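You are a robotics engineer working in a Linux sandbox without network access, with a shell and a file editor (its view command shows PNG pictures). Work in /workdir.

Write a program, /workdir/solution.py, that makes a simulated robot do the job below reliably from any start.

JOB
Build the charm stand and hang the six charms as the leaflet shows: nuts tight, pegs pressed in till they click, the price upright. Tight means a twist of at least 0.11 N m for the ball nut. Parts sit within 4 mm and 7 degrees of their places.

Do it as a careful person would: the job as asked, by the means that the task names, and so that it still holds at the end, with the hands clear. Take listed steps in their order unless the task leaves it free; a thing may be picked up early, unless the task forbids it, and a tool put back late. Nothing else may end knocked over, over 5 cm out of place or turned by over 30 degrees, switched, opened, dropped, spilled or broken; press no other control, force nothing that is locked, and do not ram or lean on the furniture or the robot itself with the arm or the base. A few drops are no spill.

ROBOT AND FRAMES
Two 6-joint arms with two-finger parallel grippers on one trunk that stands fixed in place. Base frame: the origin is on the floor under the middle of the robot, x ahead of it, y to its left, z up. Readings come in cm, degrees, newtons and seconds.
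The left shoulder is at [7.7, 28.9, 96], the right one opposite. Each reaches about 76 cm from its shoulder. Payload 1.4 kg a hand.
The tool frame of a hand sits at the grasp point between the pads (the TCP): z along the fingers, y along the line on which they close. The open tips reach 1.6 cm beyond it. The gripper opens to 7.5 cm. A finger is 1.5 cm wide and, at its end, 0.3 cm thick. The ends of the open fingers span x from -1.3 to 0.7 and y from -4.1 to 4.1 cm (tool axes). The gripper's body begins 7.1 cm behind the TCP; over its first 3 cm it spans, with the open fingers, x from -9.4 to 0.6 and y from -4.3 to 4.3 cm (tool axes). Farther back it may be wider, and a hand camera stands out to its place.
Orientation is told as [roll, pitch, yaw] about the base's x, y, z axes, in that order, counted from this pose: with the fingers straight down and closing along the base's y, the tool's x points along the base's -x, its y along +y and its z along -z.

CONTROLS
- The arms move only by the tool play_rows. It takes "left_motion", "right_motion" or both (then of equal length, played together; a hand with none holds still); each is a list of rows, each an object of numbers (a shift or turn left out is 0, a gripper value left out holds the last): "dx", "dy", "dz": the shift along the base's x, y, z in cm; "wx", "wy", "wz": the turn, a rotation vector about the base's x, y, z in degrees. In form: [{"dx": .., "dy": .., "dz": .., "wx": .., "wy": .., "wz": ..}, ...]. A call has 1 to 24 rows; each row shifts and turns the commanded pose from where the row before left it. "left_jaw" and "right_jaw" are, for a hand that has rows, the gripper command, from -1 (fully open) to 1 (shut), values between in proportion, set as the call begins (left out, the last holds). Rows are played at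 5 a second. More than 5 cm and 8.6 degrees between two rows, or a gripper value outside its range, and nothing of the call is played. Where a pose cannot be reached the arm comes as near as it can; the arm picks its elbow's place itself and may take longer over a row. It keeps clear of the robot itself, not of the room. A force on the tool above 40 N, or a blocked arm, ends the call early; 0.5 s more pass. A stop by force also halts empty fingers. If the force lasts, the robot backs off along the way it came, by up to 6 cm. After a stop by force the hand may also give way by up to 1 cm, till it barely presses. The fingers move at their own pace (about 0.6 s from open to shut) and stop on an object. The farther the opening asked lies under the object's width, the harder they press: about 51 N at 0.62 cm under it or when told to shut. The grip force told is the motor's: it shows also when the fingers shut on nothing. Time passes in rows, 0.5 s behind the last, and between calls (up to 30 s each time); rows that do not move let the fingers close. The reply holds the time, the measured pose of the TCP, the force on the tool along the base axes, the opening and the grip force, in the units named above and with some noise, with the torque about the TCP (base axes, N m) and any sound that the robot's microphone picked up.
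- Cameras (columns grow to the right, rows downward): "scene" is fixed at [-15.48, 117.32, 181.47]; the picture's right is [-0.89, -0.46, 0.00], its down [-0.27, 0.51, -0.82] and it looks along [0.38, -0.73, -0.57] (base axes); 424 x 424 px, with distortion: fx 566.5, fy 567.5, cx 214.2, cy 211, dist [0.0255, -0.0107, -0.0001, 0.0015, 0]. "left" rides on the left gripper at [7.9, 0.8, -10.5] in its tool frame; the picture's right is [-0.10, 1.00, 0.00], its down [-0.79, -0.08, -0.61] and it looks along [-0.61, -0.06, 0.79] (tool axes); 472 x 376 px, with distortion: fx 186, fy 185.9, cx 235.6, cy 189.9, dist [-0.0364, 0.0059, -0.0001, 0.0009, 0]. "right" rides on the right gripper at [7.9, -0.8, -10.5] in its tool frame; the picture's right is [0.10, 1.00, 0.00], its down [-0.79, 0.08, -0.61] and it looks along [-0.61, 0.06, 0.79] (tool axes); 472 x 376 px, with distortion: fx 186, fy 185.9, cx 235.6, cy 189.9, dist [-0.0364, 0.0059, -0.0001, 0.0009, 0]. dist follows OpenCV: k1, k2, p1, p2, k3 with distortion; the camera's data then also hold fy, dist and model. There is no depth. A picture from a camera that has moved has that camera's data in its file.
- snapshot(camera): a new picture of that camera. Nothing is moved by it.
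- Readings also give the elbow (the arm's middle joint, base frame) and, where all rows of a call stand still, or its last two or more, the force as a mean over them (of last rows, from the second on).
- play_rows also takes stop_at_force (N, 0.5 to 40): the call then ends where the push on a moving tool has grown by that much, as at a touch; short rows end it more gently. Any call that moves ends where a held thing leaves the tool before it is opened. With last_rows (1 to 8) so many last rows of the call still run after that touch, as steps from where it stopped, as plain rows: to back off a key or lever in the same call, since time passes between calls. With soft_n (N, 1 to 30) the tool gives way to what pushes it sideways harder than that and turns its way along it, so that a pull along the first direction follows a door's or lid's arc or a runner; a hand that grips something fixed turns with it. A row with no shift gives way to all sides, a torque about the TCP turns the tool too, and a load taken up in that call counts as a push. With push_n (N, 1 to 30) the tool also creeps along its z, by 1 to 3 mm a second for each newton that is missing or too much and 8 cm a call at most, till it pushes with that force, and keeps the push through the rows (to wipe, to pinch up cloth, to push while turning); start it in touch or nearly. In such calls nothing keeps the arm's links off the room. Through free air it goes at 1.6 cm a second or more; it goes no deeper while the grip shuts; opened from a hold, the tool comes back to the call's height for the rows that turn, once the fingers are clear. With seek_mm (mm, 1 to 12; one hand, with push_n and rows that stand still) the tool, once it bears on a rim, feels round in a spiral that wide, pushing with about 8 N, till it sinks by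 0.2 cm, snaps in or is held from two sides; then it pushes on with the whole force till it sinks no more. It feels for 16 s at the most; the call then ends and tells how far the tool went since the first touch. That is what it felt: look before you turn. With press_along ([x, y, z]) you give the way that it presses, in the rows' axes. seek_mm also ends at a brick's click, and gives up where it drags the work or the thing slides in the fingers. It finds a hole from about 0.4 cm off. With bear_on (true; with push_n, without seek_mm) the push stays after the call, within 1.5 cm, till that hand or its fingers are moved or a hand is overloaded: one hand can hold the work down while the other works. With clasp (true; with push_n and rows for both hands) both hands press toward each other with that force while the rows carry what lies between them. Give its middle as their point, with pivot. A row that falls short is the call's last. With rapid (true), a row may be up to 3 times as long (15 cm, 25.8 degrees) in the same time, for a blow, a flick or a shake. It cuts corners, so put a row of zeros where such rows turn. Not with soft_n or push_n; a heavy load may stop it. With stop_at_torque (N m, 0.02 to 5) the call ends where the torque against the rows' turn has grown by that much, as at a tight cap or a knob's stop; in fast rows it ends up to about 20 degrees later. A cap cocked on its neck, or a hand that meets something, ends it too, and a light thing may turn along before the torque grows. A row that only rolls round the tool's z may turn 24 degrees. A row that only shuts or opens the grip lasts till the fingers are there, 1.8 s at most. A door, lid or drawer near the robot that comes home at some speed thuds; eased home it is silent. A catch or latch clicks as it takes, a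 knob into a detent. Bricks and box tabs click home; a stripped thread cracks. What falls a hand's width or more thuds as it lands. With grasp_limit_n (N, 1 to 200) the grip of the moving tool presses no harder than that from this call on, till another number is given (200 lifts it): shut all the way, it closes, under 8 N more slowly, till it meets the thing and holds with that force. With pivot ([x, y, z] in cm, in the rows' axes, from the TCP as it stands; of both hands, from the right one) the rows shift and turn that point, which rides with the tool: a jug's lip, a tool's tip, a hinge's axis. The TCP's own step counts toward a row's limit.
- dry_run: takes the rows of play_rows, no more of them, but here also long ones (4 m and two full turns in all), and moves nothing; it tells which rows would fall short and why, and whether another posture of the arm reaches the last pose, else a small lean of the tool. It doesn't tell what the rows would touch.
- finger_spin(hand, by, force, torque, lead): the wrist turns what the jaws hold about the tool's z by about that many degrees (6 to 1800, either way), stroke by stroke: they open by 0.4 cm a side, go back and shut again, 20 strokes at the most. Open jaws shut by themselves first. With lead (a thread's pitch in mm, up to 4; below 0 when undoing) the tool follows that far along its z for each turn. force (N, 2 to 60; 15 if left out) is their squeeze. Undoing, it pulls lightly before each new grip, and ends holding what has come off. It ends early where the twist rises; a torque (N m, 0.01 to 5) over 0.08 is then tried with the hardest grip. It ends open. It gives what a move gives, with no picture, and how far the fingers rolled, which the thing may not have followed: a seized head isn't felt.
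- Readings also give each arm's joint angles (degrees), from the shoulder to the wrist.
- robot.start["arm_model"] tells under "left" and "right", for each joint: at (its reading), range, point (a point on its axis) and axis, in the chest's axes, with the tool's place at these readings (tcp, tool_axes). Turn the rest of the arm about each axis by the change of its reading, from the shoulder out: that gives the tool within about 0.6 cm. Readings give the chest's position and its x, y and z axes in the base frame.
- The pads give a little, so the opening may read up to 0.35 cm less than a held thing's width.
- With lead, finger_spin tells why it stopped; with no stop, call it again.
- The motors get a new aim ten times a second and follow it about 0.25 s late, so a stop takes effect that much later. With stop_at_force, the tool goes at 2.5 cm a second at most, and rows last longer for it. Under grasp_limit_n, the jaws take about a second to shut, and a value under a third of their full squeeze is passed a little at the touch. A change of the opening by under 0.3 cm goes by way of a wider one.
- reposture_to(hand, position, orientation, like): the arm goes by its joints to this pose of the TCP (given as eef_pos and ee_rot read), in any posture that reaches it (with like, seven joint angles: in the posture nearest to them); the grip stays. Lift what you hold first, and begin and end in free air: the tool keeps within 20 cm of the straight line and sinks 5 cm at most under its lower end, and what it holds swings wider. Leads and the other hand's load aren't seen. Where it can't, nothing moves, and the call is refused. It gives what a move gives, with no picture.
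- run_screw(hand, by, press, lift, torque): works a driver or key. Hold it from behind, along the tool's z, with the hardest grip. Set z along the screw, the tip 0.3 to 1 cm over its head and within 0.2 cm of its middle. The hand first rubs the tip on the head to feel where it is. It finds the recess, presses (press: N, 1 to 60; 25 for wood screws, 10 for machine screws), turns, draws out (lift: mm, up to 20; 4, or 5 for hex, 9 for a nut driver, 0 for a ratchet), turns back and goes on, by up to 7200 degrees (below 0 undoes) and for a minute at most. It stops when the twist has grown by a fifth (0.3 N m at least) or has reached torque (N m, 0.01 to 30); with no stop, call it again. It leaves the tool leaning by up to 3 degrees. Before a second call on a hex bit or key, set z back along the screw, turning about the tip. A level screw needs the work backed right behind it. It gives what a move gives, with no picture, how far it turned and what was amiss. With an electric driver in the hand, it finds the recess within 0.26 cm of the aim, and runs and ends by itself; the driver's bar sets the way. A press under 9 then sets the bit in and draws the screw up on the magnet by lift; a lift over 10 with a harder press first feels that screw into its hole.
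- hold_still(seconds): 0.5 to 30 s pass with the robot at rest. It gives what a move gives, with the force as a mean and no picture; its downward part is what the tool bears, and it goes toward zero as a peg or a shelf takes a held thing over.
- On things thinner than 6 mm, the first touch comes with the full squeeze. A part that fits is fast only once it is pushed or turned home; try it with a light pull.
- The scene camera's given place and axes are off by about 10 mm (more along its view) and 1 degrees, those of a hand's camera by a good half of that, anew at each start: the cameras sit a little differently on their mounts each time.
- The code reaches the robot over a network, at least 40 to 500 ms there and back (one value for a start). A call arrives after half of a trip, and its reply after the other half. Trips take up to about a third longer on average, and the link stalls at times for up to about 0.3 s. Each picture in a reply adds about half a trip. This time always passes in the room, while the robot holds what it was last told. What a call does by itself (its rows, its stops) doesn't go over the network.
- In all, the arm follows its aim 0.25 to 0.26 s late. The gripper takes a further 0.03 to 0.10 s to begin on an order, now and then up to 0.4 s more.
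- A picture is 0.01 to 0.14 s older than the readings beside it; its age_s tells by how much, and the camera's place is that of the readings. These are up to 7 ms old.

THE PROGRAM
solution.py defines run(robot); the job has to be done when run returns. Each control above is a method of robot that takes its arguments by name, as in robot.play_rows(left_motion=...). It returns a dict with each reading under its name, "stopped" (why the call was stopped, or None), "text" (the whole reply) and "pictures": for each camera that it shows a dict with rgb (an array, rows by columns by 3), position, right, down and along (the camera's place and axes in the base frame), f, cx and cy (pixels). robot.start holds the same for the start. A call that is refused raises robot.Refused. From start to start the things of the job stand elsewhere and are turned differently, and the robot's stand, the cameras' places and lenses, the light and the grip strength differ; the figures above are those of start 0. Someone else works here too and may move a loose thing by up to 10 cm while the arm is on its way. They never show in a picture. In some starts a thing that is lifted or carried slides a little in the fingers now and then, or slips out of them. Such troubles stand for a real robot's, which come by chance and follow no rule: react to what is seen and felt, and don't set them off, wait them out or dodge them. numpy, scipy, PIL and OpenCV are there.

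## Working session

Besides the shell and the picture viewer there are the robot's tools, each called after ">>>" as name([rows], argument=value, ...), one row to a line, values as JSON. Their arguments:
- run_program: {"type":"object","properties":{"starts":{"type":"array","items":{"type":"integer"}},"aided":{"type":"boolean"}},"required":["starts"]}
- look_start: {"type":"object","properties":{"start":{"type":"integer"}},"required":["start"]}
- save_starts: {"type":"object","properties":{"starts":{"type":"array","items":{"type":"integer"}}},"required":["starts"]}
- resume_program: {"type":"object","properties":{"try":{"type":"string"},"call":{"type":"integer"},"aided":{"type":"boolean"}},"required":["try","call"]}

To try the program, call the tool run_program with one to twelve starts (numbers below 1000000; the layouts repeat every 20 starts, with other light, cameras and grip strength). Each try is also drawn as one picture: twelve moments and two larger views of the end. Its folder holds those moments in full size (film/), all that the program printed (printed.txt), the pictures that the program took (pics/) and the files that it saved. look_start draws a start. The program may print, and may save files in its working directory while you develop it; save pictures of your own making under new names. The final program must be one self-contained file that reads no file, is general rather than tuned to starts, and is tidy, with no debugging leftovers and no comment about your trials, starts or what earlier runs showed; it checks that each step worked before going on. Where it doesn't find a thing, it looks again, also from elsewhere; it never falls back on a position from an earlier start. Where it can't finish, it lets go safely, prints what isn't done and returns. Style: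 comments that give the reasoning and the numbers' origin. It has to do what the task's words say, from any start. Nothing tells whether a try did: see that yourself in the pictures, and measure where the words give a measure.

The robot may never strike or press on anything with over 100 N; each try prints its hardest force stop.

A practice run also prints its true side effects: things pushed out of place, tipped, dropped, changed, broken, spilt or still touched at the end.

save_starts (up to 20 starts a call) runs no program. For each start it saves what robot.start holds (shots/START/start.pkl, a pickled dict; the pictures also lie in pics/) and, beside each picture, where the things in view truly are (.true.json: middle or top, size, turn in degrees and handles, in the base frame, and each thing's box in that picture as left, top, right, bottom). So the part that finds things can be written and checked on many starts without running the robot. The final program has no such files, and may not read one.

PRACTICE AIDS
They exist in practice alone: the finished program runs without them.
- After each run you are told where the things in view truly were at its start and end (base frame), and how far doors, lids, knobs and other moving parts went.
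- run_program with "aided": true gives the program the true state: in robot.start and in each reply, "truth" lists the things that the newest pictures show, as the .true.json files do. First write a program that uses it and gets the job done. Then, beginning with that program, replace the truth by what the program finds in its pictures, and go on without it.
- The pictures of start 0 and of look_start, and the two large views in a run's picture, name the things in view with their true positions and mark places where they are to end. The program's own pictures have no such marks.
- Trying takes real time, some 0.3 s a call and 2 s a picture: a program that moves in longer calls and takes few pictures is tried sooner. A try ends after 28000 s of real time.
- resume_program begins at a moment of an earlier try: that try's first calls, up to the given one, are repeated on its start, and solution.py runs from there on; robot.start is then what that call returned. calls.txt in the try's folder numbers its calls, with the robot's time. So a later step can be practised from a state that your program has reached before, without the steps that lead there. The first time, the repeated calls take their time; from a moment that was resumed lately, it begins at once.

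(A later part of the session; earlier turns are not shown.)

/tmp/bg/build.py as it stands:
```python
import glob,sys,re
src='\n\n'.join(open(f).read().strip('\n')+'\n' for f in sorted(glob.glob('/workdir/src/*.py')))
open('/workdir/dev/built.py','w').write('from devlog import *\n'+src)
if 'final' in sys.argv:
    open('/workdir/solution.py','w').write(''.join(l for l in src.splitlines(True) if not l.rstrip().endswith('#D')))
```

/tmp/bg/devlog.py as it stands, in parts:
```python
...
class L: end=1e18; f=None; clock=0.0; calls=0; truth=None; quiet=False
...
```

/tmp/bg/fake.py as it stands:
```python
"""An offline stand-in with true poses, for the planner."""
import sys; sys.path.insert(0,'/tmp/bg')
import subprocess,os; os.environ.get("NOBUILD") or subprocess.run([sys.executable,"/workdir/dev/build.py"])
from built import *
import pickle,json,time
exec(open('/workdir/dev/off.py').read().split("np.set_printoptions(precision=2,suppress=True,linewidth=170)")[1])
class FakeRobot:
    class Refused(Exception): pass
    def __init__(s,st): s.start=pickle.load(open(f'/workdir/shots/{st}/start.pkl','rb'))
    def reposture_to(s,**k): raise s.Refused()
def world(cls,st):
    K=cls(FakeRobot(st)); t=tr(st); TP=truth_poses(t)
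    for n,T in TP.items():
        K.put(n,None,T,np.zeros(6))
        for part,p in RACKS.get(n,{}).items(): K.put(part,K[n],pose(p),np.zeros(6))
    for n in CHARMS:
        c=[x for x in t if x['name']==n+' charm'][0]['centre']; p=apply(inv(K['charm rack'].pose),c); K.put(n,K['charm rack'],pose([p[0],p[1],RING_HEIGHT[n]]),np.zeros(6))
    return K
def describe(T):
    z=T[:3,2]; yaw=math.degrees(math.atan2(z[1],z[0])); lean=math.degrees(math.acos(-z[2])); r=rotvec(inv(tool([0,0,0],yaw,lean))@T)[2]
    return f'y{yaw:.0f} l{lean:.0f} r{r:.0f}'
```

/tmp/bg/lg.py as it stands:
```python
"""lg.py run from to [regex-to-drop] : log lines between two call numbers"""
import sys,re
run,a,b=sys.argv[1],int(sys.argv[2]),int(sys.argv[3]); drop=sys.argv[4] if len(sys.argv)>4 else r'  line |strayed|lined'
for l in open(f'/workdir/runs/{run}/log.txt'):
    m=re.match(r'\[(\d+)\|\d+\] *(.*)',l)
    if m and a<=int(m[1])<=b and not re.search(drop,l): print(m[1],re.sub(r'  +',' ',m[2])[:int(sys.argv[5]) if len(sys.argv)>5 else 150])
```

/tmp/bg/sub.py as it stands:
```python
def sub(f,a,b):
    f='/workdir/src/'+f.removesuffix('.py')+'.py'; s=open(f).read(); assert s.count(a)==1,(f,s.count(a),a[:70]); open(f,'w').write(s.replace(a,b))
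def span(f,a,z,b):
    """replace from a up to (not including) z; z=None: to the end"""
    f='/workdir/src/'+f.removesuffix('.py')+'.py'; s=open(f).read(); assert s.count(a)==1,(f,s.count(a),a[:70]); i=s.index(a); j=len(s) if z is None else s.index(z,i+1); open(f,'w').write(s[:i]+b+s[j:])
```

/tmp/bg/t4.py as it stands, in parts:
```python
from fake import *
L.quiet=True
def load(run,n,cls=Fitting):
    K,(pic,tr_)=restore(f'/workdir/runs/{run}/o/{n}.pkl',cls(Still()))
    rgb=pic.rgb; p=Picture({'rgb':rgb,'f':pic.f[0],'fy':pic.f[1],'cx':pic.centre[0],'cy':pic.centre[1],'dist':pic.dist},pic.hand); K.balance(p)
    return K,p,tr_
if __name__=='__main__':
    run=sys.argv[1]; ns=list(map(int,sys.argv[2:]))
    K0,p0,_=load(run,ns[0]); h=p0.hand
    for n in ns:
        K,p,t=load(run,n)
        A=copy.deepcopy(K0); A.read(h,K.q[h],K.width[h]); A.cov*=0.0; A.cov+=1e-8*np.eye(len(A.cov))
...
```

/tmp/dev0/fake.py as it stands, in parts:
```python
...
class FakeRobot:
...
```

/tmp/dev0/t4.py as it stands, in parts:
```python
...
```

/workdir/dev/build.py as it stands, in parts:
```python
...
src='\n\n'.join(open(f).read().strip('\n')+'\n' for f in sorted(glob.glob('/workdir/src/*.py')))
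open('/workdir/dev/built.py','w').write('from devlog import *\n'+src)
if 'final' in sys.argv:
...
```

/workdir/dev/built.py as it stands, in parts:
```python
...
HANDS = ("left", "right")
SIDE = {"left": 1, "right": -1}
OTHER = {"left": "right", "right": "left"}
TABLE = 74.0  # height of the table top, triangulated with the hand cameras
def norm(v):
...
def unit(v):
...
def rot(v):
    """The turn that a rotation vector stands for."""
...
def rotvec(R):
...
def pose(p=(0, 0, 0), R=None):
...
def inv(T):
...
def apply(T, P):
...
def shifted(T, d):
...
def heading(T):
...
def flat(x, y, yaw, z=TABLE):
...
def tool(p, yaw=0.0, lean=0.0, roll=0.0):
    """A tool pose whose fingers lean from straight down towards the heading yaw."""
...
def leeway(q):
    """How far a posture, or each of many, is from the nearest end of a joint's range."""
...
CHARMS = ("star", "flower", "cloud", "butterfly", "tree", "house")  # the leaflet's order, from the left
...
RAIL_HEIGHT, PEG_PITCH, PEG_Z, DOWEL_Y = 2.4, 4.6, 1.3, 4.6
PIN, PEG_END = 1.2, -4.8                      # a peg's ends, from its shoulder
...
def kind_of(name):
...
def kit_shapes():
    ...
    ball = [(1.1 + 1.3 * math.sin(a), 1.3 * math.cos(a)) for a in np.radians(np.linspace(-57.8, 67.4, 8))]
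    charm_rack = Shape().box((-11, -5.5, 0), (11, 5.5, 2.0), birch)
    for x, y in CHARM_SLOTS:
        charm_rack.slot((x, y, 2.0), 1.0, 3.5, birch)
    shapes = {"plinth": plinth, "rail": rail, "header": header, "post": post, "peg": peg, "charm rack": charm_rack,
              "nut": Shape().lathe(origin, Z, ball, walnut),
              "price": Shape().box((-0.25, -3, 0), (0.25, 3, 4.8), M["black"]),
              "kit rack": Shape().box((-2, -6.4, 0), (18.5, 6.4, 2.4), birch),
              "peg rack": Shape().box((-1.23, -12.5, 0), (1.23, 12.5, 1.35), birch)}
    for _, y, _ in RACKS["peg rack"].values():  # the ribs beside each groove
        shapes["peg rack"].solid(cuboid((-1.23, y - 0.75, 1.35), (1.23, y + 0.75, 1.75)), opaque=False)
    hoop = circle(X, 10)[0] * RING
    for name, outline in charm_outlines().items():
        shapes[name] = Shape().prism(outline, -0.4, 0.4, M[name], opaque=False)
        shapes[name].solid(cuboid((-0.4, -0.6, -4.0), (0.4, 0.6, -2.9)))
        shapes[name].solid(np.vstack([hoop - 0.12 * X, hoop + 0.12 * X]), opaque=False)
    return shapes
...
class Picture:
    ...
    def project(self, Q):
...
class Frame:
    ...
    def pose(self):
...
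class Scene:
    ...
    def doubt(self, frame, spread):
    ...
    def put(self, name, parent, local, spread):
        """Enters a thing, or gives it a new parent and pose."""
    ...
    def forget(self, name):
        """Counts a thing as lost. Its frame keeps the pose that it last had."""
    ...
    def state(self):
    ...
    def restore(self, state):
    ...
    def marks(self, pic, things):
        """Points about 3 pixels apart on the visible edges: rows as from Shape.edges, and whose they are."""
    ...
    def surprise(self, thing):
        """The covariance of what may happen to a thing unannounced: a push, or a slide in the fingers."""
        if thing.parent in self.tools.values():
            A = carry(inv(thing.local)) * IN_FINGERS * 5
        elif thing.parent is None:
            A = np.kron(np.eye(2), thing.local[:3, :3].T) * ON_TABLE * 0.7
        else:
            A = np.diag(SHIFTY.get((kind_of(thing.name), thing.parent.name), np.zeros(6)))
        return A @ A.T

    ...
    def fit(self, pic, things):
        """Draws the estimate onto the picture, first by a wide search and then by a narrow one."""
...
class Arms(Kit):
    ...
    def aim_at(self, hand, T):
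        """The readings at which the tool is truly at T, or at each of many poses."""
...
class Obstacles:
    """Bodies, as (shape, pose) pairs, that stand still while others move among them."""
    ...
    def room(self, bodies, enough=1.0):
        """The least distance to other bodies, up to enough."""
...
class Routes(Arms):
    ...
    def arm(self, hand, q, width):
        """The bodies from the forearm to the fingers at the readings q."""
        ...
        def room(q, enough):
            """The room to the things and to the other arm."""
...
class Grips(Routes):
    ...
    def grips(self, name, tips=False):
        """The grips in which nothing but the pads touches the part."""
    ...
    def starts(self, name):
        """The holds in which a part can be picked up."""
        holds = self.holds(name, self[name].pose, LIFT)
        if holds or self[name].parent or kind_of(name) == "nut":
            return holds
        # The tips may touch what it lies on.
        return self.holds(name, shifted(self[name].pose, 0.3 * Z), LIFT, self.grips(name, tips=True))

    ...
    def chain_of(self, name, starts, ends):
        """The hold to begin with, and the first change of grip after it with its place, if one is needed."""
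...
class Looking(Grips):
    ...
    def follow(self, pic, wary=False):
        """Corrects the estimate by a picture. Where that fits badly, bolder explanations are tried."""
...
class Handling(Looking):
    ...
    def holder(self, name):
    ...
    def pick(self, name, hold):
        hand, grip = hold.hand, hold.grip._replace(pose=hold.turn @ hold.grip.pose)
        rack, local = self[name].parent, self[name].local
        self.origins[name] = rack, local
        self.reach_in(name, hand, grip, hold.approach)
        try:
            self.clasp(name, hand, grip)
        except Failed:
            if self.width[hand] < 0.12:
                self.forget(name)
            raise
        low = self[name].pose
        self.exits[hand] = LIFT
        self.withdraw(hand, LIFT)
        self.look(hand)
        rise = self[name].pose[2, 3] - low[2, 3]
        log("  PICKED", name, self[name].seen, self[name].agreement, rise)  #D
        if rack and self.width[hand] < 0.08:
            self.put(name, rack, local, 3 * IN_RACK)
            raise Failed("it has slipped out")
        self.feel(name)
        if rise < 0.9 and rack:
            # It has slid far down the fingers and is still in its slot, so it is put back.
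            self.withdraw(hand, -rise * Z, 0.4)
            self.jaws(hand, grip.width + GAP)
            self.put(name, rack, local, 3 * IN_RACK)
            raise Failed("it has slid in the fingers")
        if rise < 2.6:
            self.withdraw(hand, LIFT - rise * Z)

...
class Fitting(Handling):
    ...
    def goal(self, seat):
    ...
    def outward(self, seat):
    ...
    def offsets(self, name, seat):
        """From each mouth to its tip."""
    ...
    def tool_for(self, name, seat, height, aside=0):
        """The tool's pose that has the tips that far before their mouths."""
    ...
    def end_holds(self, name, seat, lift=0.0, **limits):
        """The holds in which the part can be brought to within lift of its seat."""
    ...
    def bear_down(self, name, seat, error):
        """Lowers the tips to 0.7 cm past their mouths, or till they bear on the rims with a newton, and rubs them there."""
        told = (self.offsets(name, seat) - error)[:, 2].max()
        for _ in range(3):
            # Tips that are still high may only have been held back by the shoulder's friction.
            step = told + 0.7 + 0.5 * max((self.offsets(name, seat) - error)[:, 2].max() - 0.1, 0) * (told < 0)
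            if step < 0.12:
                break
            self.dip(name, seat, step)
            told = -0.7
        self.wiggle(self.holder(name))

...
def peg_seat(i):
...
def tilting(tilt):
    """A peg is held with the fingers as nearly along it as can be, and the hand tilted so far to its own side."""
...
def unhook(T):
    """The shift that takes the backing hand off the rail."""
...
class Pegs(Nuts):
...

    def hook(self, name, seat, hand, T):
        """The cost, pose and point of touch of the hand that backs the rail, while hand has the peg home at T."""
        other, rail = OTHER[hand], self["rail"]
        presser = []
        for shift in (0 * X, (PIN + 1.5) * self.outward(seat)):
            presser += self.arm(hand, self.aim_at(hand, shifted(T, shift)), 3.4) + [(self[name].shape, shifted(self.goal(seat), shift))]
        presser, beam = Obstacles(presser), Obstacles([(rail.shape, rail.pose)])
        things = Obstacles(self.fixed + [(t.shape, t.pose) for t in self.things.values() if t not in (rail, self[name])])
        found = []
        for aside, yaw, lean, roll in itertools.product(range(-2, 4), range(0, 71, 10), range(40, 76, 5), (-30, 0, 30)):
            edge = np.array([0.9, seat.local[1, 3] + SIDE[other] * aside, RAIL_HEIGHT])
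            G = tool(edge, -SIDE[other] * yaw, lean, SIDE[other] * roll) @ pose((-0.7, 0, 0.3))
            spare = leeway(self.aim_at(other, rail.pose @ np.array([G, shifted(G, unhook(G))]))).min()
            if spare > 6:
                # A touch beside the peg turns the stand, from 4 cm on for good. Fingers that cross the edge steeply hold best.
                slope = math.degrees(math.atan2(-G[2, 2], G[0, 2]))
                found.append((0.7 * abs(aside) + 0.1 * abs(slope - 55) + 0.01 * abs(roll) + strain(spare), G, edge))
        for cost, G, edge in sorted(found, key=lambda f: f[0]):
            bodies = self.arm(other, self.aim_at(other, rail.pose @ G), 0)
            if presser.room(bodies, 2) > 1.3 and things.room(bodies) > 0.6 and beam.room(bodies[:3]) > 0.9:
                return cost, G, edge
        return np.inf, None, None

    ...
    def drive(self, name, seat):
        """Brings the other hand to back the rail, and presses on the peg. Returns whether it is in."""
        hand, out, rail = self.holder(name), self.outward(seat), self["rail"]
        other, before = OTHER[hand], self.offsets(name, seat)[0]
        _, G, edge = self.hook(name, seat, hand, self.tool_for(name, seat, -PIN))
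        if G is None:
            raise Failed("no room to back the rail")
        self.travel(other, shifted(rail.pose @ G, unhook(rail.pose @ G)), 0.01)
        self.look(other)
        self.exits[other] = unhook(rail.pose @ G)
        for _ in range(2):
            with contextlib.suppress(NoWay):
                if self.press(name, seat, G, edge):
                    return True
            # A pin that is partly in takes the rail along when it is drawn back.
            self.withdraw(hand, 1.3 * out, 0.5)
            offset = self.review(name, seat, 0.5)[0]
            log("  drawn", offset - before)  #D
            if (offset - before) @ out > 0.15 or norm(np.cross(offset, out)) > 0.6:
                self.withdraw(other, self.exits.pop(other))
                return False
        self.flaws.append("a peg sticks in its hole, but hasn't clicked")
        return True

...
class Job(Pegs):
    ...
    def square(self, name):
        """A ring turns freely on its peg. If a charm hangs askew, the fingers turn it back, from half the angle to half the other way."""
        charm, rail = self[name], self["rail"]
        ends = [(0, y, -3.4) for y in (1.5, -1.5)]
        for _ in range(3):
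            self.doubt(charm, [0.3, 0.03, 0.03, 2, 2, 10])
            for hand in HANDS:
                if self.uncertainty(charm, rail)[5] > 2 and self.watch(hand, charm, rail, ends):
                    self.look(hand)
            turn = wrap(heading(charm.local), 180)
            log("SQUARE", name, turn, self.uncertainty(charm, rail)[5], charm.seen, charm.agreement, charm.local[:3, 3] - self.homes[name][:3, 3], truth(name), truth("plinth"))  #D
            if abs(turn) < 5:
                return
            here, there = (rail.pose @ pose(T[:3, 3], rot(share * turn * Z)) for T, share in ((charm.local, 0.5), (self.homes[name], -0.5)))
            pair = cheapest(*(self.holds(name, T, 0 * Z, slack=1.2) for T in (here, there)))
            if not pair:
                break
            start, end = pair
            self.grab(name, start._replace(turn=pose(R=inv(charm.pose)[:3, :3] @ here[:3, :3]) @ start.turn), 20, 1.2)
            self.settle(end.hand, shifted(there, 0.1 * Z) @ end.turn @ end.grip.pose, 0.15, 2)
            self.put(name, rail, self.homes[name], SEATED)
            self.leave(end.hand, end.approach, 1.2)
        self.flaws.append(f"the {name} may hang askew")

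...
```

View /workdir/v/a.png

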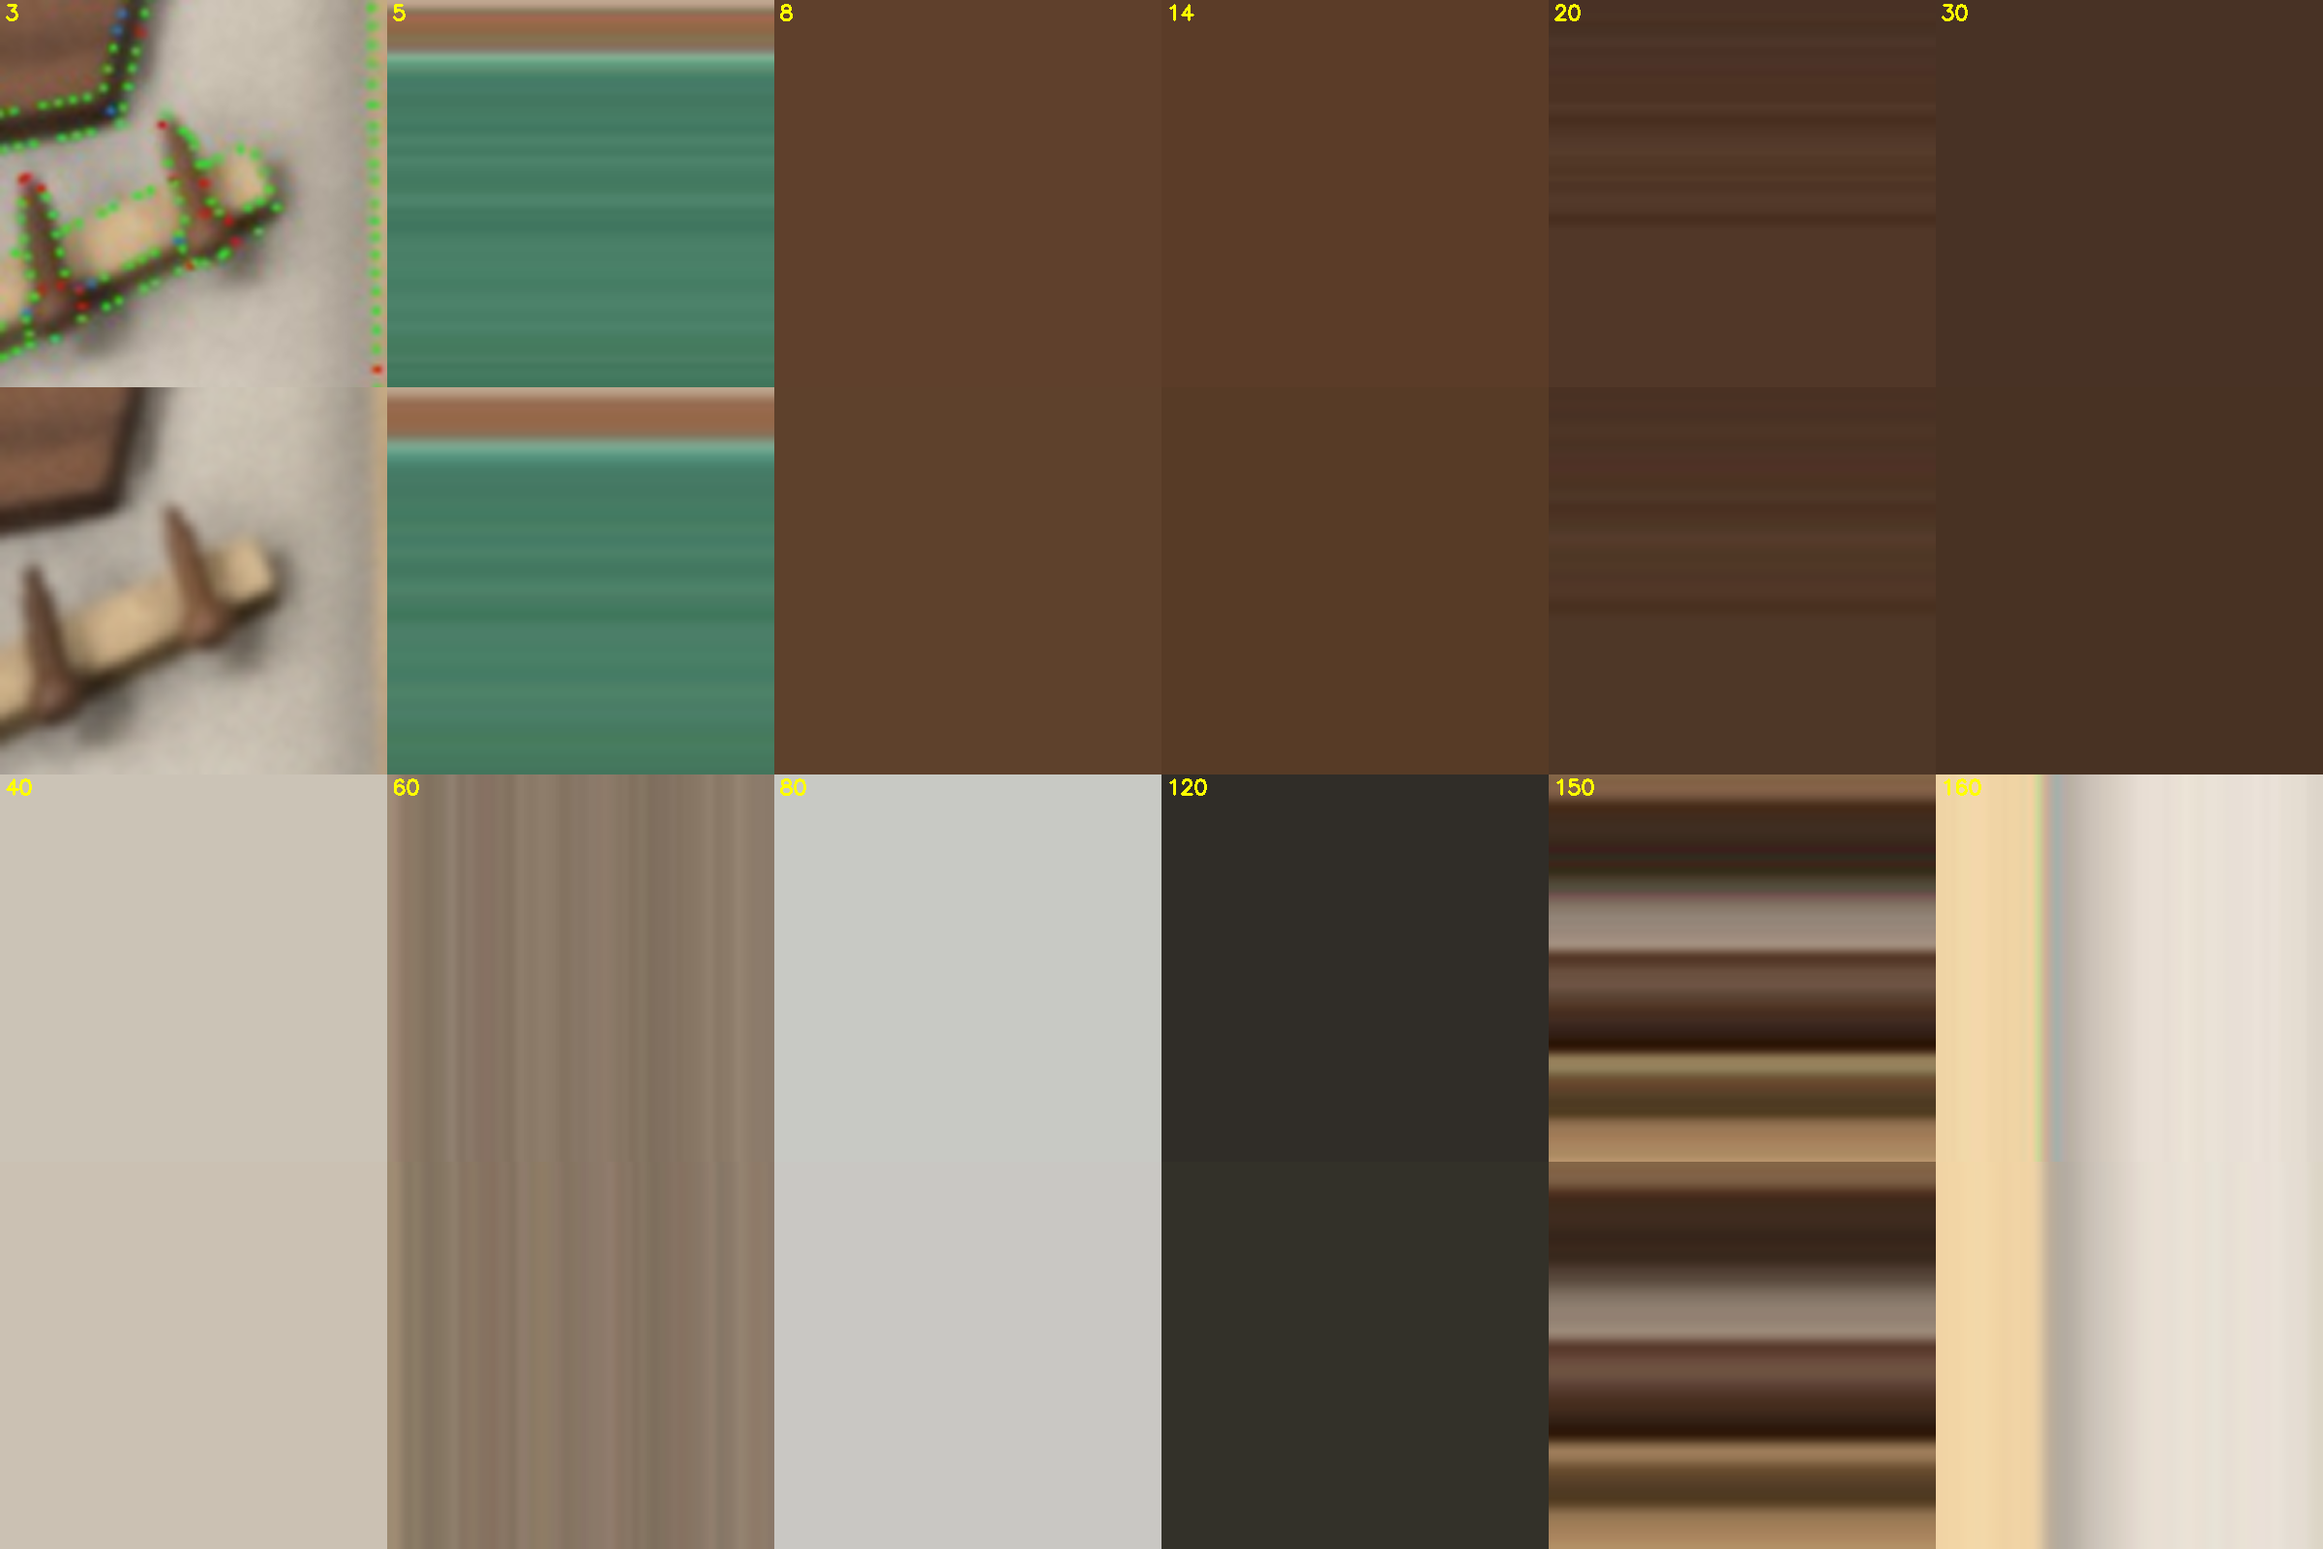

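```bash
cd /workdir; cat > /tmp/t40.py <<'E'
import sys; sys.path.insert(0,'/workdir/dev')
from t4 import *
L.quiet=True
run='046_start209'; out=[]
for n in list(range(2,42))+list(range(136,172)):
    K,pic,_=load(run,n,Job)
    if 'peg 5' not in K.things: continue
    t=K['peg 5']; Q=apply(inv(K.eyes[pic.hand].pose)@t.pose,np.array([[-4.2,0,0]])); c=pic.project(Q)[0]
    if Q[0,2]>0 and 10<c[0]<460 and 10<c[1]<370 and len(K.marks(pic,[t]))>8:
        r=K['peg rack']; p=K['plinth']; out.append(f"{n}{pic.hand[0]} d{Q[0,2]:.0f} x{t.local[0,3]:.2f} gap{Obstacles([(p.shape,p.pose)]).room([(t.shape,t.pose)],9):.1f} rack{r.pose[:2,3].round(1)}{heading(r.pose):.0f}")
print('\n'.join(out))
for n in (170,171,204,205,211):
    K,pic,_=load(run,n,Job); K.follow(pic); t=K['peg 5']; r=K['peg rack']; a=(t.seen,round(t.agreement,2)); y=t.local[1,3]
    for ang in (25,35):
        st=K.state(); K.put('peg 5',r,pose((-2.6,y,0.78),rot(-ang*Y))@pose(4.2*X),[0.3,0.05,0.05,0,3,2]); K.fit(pic,list(K.things.values())); t=K['peg 5']
        print(n,a,ang,t.seen,round(t.agreement,2),apply(t.local,-4.2*X).round(2),rotvec(t.local).round()); K.restore(st)
E
NOBUILD=1 python3 /tmp/t40.py
```

```text
2r d42 x2.23 gap2.2 rack[46.9 -7.1]17
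3r d37 x2.21 gap2.2 rack[47.5 -6.7]18
25r d49 x2.16 gap2.5 rack[47.6 -6.5]18
27r d49 x2.05 gap2.7 rack[47.7 -6.6]18
29r d49 x2.02 gap2.7 rack[47.7 -6.7]18
38l d23 x1.98 gap2.8 rack[47.7 -6.6]18
39l d23 x2.14 gap2.6 rack[47.6 -6.6]18
41l d22 x2.16 gap2.5 rack[47.6 -6.6]18
136r d50 x2.31 gap0.4 rack[47.5 -6.5]18
138r d50 x2.29 gap0.3 rack[47.7 -6.7]18
140r d50 x2.26 gap0.4 rack[47.7 -6.7]18
156l d18 x2.27 gap0.4 rack[47.6 -6.6]18
157l d17 x2.29 gap0.3 rack[47.6 -6.6]18
158l d15 x2.30 gap0.3 rack[47.6 -6.6]18
170r d19 x2.32 gap0.3 rack[47.5 -6.4]18
171r d16 x2.32 gap0.2 rack[47.5 -6.4]18
170 (np.int64(11), np.float64(0.36)) 25 36 0.53 [ -2.76 -10.67   0.63] [ -1. -26.   2.]
170 (np.int64(11), np.float64(0.36)) 35 38 0.53 [ -2.65 -10.65   0.49] [ -1. -38.   2.]
171 (np.int64(14), np.float64(0.29)) 25 40 0.65 [ -2.73 -10.67   0.56] [ -1. -27.   2.]
171 (np.int64(14), np.float64(0.29)) 35 45 0.62 [ -3.02 -10.67   0.64] [ -1. -33.   3.]
204 (np.int64(13), np.float64(0.54)) 25 37 0.46 [ -3.06 -10.66   0.67] [ -1. -24.   2.]
204 (np.int64(13), np.float64(0.54)) 35 43 0.51 [ -2.72 -10.64   0.58] [ -1. -37.   2.]
205 (np.int64(14), np.float64(0.29)) 25 43 0.67 [ -2.85 -10.65   0.66] [ -1. -26.   2.]
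205 (np.int64(14), np.float64(0.29)) 35 45 0.67 [ -3.03 -10.65   0.63] [ -1. -34.   2.]
211 (np.int64(15), np.float64(0.13)) 25 41 0.59 [ -2.82 -10.51   0.55] [  0. -27.  -1.]
211 (np.int64(15), np.float64(0.13)) 35 43 0.58 [ -3.05 -10.56   0.64] [ -0. -33.  -0.]
```

```bash
cd /workdir; cat > /tmp/e3.py <<'E'
import sys; sys.path.insert(0,'/workdir/dev')
from sub import *
sub('70_handling','''            if self.width[hand] < 0.12:
                self.forget(name)
            raise
''','''            if self.width[hand] < 0.12:
                self.forget(name)
            elif rack and kind_of(name) == "peg" and self.width[hand] < 1:
                # They have its shaft, so it has tipped over the rack's edge and has its head on the table.
                self.put(name, rack, pose((-2.85, local[1, 3], 0.7), rot(-30 * Y)) @ pose(4.2 * X), [0.3, 0.05, 0.05, 0, 3, 2])
            raise
''')
sub('60_grips','''        if holds or self[name].parent or kind_of(name) == "nut":
''','''        if holds or kind_of(name) == "nut" or self[name].parent and self[name].local[2, 0] < 0.3:
''')
sub('65_looking','''        if thing.parent is None:
            fine &= unit(rays)[:, 2] < -0.7''','''        if thing.name in CHARMS and thing.parent is other:
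            fine &= np.abs(unit(rays) @ thing.pose[:3, 0]) > 0.45  # at a glancing angle its glossy face loses its colour
        if thing.parent is None:
            fine &= unit(rays)[:, 2] < -0.7''')
sub('90_job','''        for _ in range(3):
            self.doubt(charm,''','''        for turns in range(4):
            self.doubt(charm,''')
sub('90_job','if abs(turn) < 5:','if abs(turn) < 4.5 + 0.5 * turns:')
sub('90_job','''            if not pair:
                break
            start, end''','''            if not pair or turns == 3:
                break
            start, end''')
sub('85_pegs','def hook(self, name, seat, hand, T):','def hook(self, name, seat, hand, T, least=6):')
sub('85_pegs','if spare > 6:','if spare > least:')
sub('85_pegs','_, G, edge = self.hook(name, seat, hand, self.tool_for(name, seat, -PIN))','_, G, edge = self.hook(name, seat, hand, self.tool_for(name, seat, -PIN), 1.5)')
E
python3 /tmp/e3.py; python3 dev/build.py; for a in "212 659" "218 713" "218 892"; do set -- $a; grep -B4 "^\[$2|.*FAILED" runs/046_start$1/log.txt | cut -c1-140 | grep -v surprise; done; python3 dev/lg.py 046_start201 330 345 'line|watch|surprise|strayed|CHECKPOINT' 190; cat src/80_nuts.py
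```

```text
[656|1506]   touched [ 0.42  0.03 -0.13]
[658|1510] LOOK 161 left pegrack:0.58/26 peg1:0.50/22 butterfly:0.44/9
[659|1510] LOOK 162 right peg1:0.00/6
[659|1510]   rubbed [ 0.07  0.07 -0.1 ] -0.07 []
[659|1510] FAILED press_peg (1,) no room to back the rail press_peg>enter>poke>drive
[710|1434]   touched [ 0.21  0.09 -0.  ]
[712|1437] LOOK 181 left peg4:0.72/40
[713|1437] LOOK 182 right peg4:0.58/12
[713|1437]   rubbed [-0.05 -0.52  0.01] 0.03 []
[713|1437] FAILED press_peg (1,) no room to back the rail press_peg>enter>poke>drive
[889|1688]   touched [ 0.41 -0.1   0.1 ]
[891|1691] LOOK 238 left peg2:0.60/10
[892|1691] LOOK 239 right peg2:0.66/32
[892|1691]   rubbed [-0.02 -0.19 -0.17] 0.04 []
[892|1691] FAILED press_peg (3,) no room to back the rail press_peg>enter>poke>drive
331 STROKE nut 0 24 89.78 False 2.46 0.14 [] []
336 !! play_rows stopped in row 16 (left hand): the held thing left the tool; the commanded pose is now the measured one
338 FAILED tighten ('nut 0',) stopped in row 16 (left hand): the held thing left the tool; the commanded pose is now the measured one tighten>play
344 LOOK 96 left butterfly:0.56/18
345 LOOK 97 right nut0:0.55/11
# ---------------------------------------------------------------- the nuts
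# The studs are too far off for the fingers to point down at them, so finger_spin is of no use.
# The hand lies nearly level instead and swings round the stud like a spanner.

NUT_MIDDLE, NUT_WIDTH = 1.1 * Z, 2.6
TIGHT = 0.16  # N m, safely over the 0.11 that is asked for


class Nuts(Seeking):
    """Starts the nuts on their studs and screws them down."""

    def catch_thread(self, name, seat, error):
        """Dips the nut onto the stud. If the thread has caught, the post follows a light pull."""
        self.bear_down(name, seat, error)
        low, before = self.review(name, seat), self[name].pose[2, 3]
        self.dip(name, seat, -0.7)
        self.jostle(self["rail"], 0.4)
        self.glance()
        rise = self[name].pose[2, 3] - before
        log("  pulled", low.ravel(), self.offsets(name, seat).ravel(), rise, truth("post"))  #D
        return (self.offsets(name, seat) - low)[:, 2] < rise / 2, low

    def start_nut(self, name, seat):
        hold = self.fetch(name, seat, lift=THREAD)
        self.hover(name, seat)
        self.enter(name, seat, self.catch_thread)
        self.dip(name, seat, 0.8)
        self.let_go(name, seat, hold, short=THREAD)

    def spanner(self, name, yaw):
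        return tool(apply(self[name].pose, NUT_MIDDLE), yaw, 83) @ pose((-0.05, 0, -0.3))

    def sweep(self, name):
        """The hand and the two headings of the widest swing round a nut, up to 90 degrees."""
        others, best = self.obstacles(HANDS), (0, None, [])
        for hand in HANDS:
            run = []
            for yaw in range(-150, 131, 5):
                q = self.aim_at(hand, self.spanner(name, yaw))
                run = run + [yaw] if leeway(q) > 12 and others.room(self.arm(hand, q, OPEN)[:3], 2) > 1.5 else []
                best = max(best, (len(run), hand, run), key=lambda found: found[0])
        count, hand, run = best
        if count < 5:
            raise Failed("out of reach")
        spare = max(run[-1] - run[0] - 90, 0) / 2
        return hand, run[-1] - spare, run[0] + spare

    def swing(self, hand, name, yaws, heights):
        """Commands that take the hand round the nut through these headings, at these heights over its grip."""
        poses = [shifted(self.spanner(name, yaw), height * Z) for yaw, height in np.broadcast(yaws, heights)]
        return self.lead(hand, self.straight(hand, poses), 4.4)[0]

    def steady(self, hand, name):
        """The stand would turn with a tight nut, so this hand holds the other post if it can reach that."""
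        post = max(POSTS, key=lambda post: gap(self[post].pose, self[name].pose)[0])
        for hold in self.holds(post, self[post].pose, 0 * Z, hands=[hand])[:1]:
            self.grab(post, hold, 12)
            self.busy.add(hand)
            return hold
        self.park(hand)
        return None

    def tighten(self, name):
        """Turns the nut clockwise until it is down and the twist has stopped the hand twice."""
        hand, first, last = self.sweep(name)
        nut, home = self[name], self.homes[name]
        steadying = self.steady(OTHER[hand], name)
        self.travel(hand, shifted(self.spanner(name, first), 2.5 * Z), NUT_WIDTH + GAP)
        self.exits[hand] = 2.5 * Z
        stops, misses, idle, sure = 0, 0, 0, False
        for stroke in range(45):
            if not sure or stroke % 3 == 0:
                self.look(hand)
            if gap(self.tools[hand].pose, self.spanner(name, first))[0] > 0.25:
                self.settle(hand, self.spanner(name, first), 0.25, 2)
            # So light a grip slips before the thread can strip, but only well over the twist that is needed.
            self.jaws(hand, 0, grasp_limit_n=16 + 2 * min(idle, 3))
            turn, stopped, height = 0.0, False, nut.local[2, 3] - home[2, 3]
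            if abs(self.width[hand] - NUT_WIDTH) < 0.35:
                before = self.tools[hand].pose
                stopped = self.play({hand: self.swing(hand, name, np.linspace(first, last, 10)[1:], 0)}, 1, stop_at_torque=TIGHT)
                turn = -rotvec(self.tools[hand].pose @ inv(before))[2]
            else:
                misses += 1
            log("STROKE", name, stroke, turn, stopped, self.width[hand], height, [(t[2], t[3]) for t in truth("nut")], truth("plinth"))  #D
            nut.local = shifted(home, max(height - PITCH * turn / 360, 0) * Z)
            stops += stopped and height < 0.15
            idle += height < 0.02 and turn > 0
            sure = turn > 0 and height > 0.08 and NUT_WIDTH - self.width[hand] < 0.25
            if stops > 1 or idle > 5 or misses > 5:
                break
            # The fingers open while the hand rests for three rows, and then go back over the rail.
            back = self.swing(hand, name, np.linspace(first - turn, first, 9)[[0, *range(9), 8]], [0.3, *[1.0] * 9, 0])
            self.play({hand: [self.q[hand] + self.lag[hand].mean(0)] * 3 + back}, 2, {hand: NUT_WIDTH + GAP})
            self.jostle(nut, 0.15 if sure else 0.3)
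            self.doubt(nut, [0, 0, 0.015, 0, 0, 0])
        self.leave(hand, 2.5 * Z)
        if steadying:
            self.leave(steadying.hand, steadying.approach)
        self.look(hand)
        if stops < 2 and idle < 6:
            raise Failed("it doesn't get tight")
        self.put(name, self["rail"], home, SEATED * [1, 1, 1, 0, 0, 0])
```

```bash
cd /workdir; cat > /tmp/t41.py <<'E'
import sys; sys.path.insert(0,'/workdir/dev')
from t4 import *
L.quiet=True
for run,n in (('046_start212',162),('046_start218',182),('046_start218',239)):
    K,pic,_=load(run,n,Job); K.follow(pic); K.known_grips={}
    name=[t.name for h in HANDS for t in K.load(h)][0]; hand=K.holder(name)
    seat=min((peg_seat(i) for i in range(6)),key=lambda s:norm(K.offsets(name,s)))
    print(run,name,hand,seat.local[1,3],[round(K.hook(name,seat,hand,K.tool_for(name,seat,-PIN),l)[0],1) for l in (6,1.5)], K['plinth'].pose[:2,3].round(1),round(heading(K['plinth'].pose)))
K,pic,_=load('046_start209',205,Job); K.known_grips={}; r=K['peg rack']; y=K['peg 5'].local[1,3]
K.put('peg 5',r,pose((-2.85,y,0.7),rot(-30*Y))@pose(4.2*X),[0.3,0.05,0.05,0,3,2]); K.follow(pic); t=K['peg 5']; print(t.agreement,apply(t.local,-4.2*X).round(2),rotvec(t.local).round())
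S=K.starts('peg 5'); print(len(S),[(h.hand,round(h.cost,1),h.grip.pose[:3,3].round(2),h.grip.pose[:3,2].round(2)) for h in S[:4]])
for i in (1,2):
  for hand in HANDS:
    ends=K.end_holds('peg 5',peg_seat(i),hands=[hand],dislike=tilting(0.8))
    try: a,c,p=K.chain_of('peg 5',S,ends); print(i,hand,a.hand,round(a.cost,1),a.grip.pose[:3,2].round(2),type(c).__name__, [round(e.cost,1) for e in ends if e.grip is a.grip], round(ends[0].cost,1))
    except Failed as e: print(i,hand,e)
E
NOBUILD=1 python3 /tmp/t41.py
```

```text
046_start212 peg 1 right 11.5 [inf, inf] [60.7 -1.2] 6
046_start218 peg 4 right 11.5 [inf, inf] [61.6 -3.6] 0
046_start218 peg 2 left -11.5 [inf, inf] [60.3 -3.2] 3
0.5681818181818182 [ -2.82 -10.65   0.65] [ -1. -31.   2.]
8 [('right', np.float64(1.4), array([-3.71,  0.  ,  1.28]), array([-0.17,  0.  , -0.98])), ('right', np.float64(1.4), array([-3.71,  0.  , -1.28]), array([-0.17,  0.  ,  0.98])), ('right', np.float64(1.6), array([-3.94,  0.  ,  1.35]), array([ 0.,  0., -1.])), ('right', np.float64(1.6), array([-3.94,  0.  , -1.35]), array([-0.,  0.,  1.]))]
1 left no way to hold it
1 right no way to hold it
2 left no way to hold it
2 right no way to hold it
```

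```bash
cd /workdir; cat > /tmp/t42.py <<'E'
import sys,time; sys.path.insert(0,'/workdir/dev')
from t4 import *
L.quiet=True
K,pic,_=load('046_start209',205,Job); K.known_grips={}; r=K['peg rack']; y=K['peg 5'].local[1,3]
def test(tag):
  for taken in (False,True):
    t0=time.time(); G=K.grips('peg 5',True); G[:]=[g._replace(taken=taken) for g in G]
    S=K.starts('peg 5'); ang=[round(np.degrees(np.arccos(h.grip.pose[0,2]))) for h in S]
    ends=K.end_holds('peg 5',peg_seat(1),hands=['right'],dislike=tilting(0.8))
    try: a,c,p=K.chain_of('peg 5',S,ends); res=(a.hand,round(a.cost,1),round(np.degrees(np.arccos(a.grip.pose[0,2]))),type(c).__name__,c and round(c.cost,1))
    except Failed as e: res=str(e)
    print(tag,taken,len(S),sorted(set(ang)),res,round(time.time()-t0,1))
K.put('peg 5',r,pose((-2.82,y,0.65),rot(-31*Y))@pose(4.2*X),[0.3,0.05,0.05,0,3,2]); test('tipped')
for x,yy,h in ((40,0,0),(40,-10,120),(50,12,-70),(38,10,180)):
    T=flat(x,yy,h)@pose(R=rot(5*Y)); T[2,3]+=TABLE-apply(T,K['peg 5'].shape.corners)[:,2].min(); K.put('peg 5',None,T,np.zeros(6)); test((x,yy,h))
for run,n in (('046_start212',162),('046_start218',182),('046_start218',239)):
    K,pic,_=load(run,n,Job); K.follow(pic); K.known_grips={}
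    name=[t.name for h in HANDS for t in K.load(h)][0]; hand=K.holder(name); other=OTHER[hand]; rail=K['rail']
    seat=min((peg_seat(i) for i in range(6)),key=lambda s:norm(K.offsets(name,s))); T=K.tool_for(name,seat,-PIN); presser=[]
    for shift in (0 * X, (PIN + 1.5) * K.outward(seat)):
        presser += K.arm(hand, K.aim_at(hand, shifted(T, shift)), 3.4) + [(K[name].shape, shifted(K.goal(seat), shift))]
    presser, beam = Obstacles(presser), Obstacles([(rail.shape, rail.pose)]); things = Obstacles(K.fixed + [(t.shape, t.pose) for t in K.things.values() if t not in (rail, K[name])]); R=[]
    for aside, yaw, lean, roll in itertools.product(range(-2, 4), range(0, 71, 10), range(40, 76, 5), (-30, 0, 30)):
        edge = np.array([0.9, seat.local[1, 3] + SIDE[other] * aside, RAIL_HEIGHT]); G = tool(edge, -SIDE[other] * yaw, lean, SIDE[other] * roll) @ pose((-0.7, 0, 0.3))
        spare = leeway(K.aim_at(other, rail.pose @ np.array([G, shifted(G, unhook(G))]))).min()
        if spare>1.5:
            b=K.arm(other, K.aim_at(other, rail.pose @ G), 0); R.append((presser.room(b,2),things.room(b),beam.room(b[:3]),spare,aside,yaw,lean,roll))
    R=np.array(R); print(run,len(R)); print(R[np.argsort(-np.min(R[:,:3]-[1.3,.6,.9],1))[:3]].round(2))
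E
NOBUILD=1 python3 /tmp/t42.py
```

```text
tipped False 8 [80, 90, 100, 110] no way to hold it 1.7
tipped True 12 [70, 80, 90, 100, 110] ('right', np.float64(1.5), 80, 'Hold', np.float64(4.3)) 1.0
(40, 0, 0) False 38 [50, 60, 70, 80, 90, 100] ('right', np.float64(3.1), 60, 'NoneType', None) 0.4
(40, 0, 0) True 38 [50, 60, 70, 80, 90, 100] ('right', np.float64(3.1), 60, 'NoneType', None) 0.4
(40, -10, 120) False 44 [50, 60, 70, 80, 90, 100, 110, 120] ('right', np.float64(3.3), 60, 'NoneType', None) 0.4
(40, -10, 120) True 44 [50, 60, 70, 80, 90, 100, 110, 120] ('right', np.float64(3.3), 60, 'NoneType', None) 0.4
(50, 12, -70) False 6 [50, 60] ('left', np.float64(3.9), 60, 'Hold', np.float64(2.7)) 1.3
(50, 12, -70) True 6 [50, 60] ('left', np.float64(3.9), 60, 'Hold', np.float64(2.7)) 1.3
(38, 10, 180) False 20 [90, 100, 110, 120] no way to hold it 2.6
(38, 10, 180) True 20 [90, 100, 110, 120] no way to hold it 2.6
046_start212 1032
[[ 1.46  0.58  1.   13.   -2.   70.   55.    0.  ]
 [ 1.14  0.38  1.   13.4  -1.   50.   45.    0.  ]
 [ 1.08  0.82  1.   16.58 -2.   60.   50.    0.  ]]
046_start218 900
[[ 1.28  0.58  1.   13.07 -1.   20.   45.    0.  ]
 [ 1.26  0.57  1.   12.65 -2.   50.   50.    0.  ]
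 [ 1.37  0.43  1.   14.52 -2.   60.   55.    0.  ]]
046_start218 871
[[ 1.14  0.54  1.    6.24 -2.   50.   50.    0.  ]
 [ 1.03  0.52  1.   11.64 -1.   60.   50.   30.  ]
 [ 1.    0.42  1.   24.06 -2.   40.   50.    0.  ]]
```

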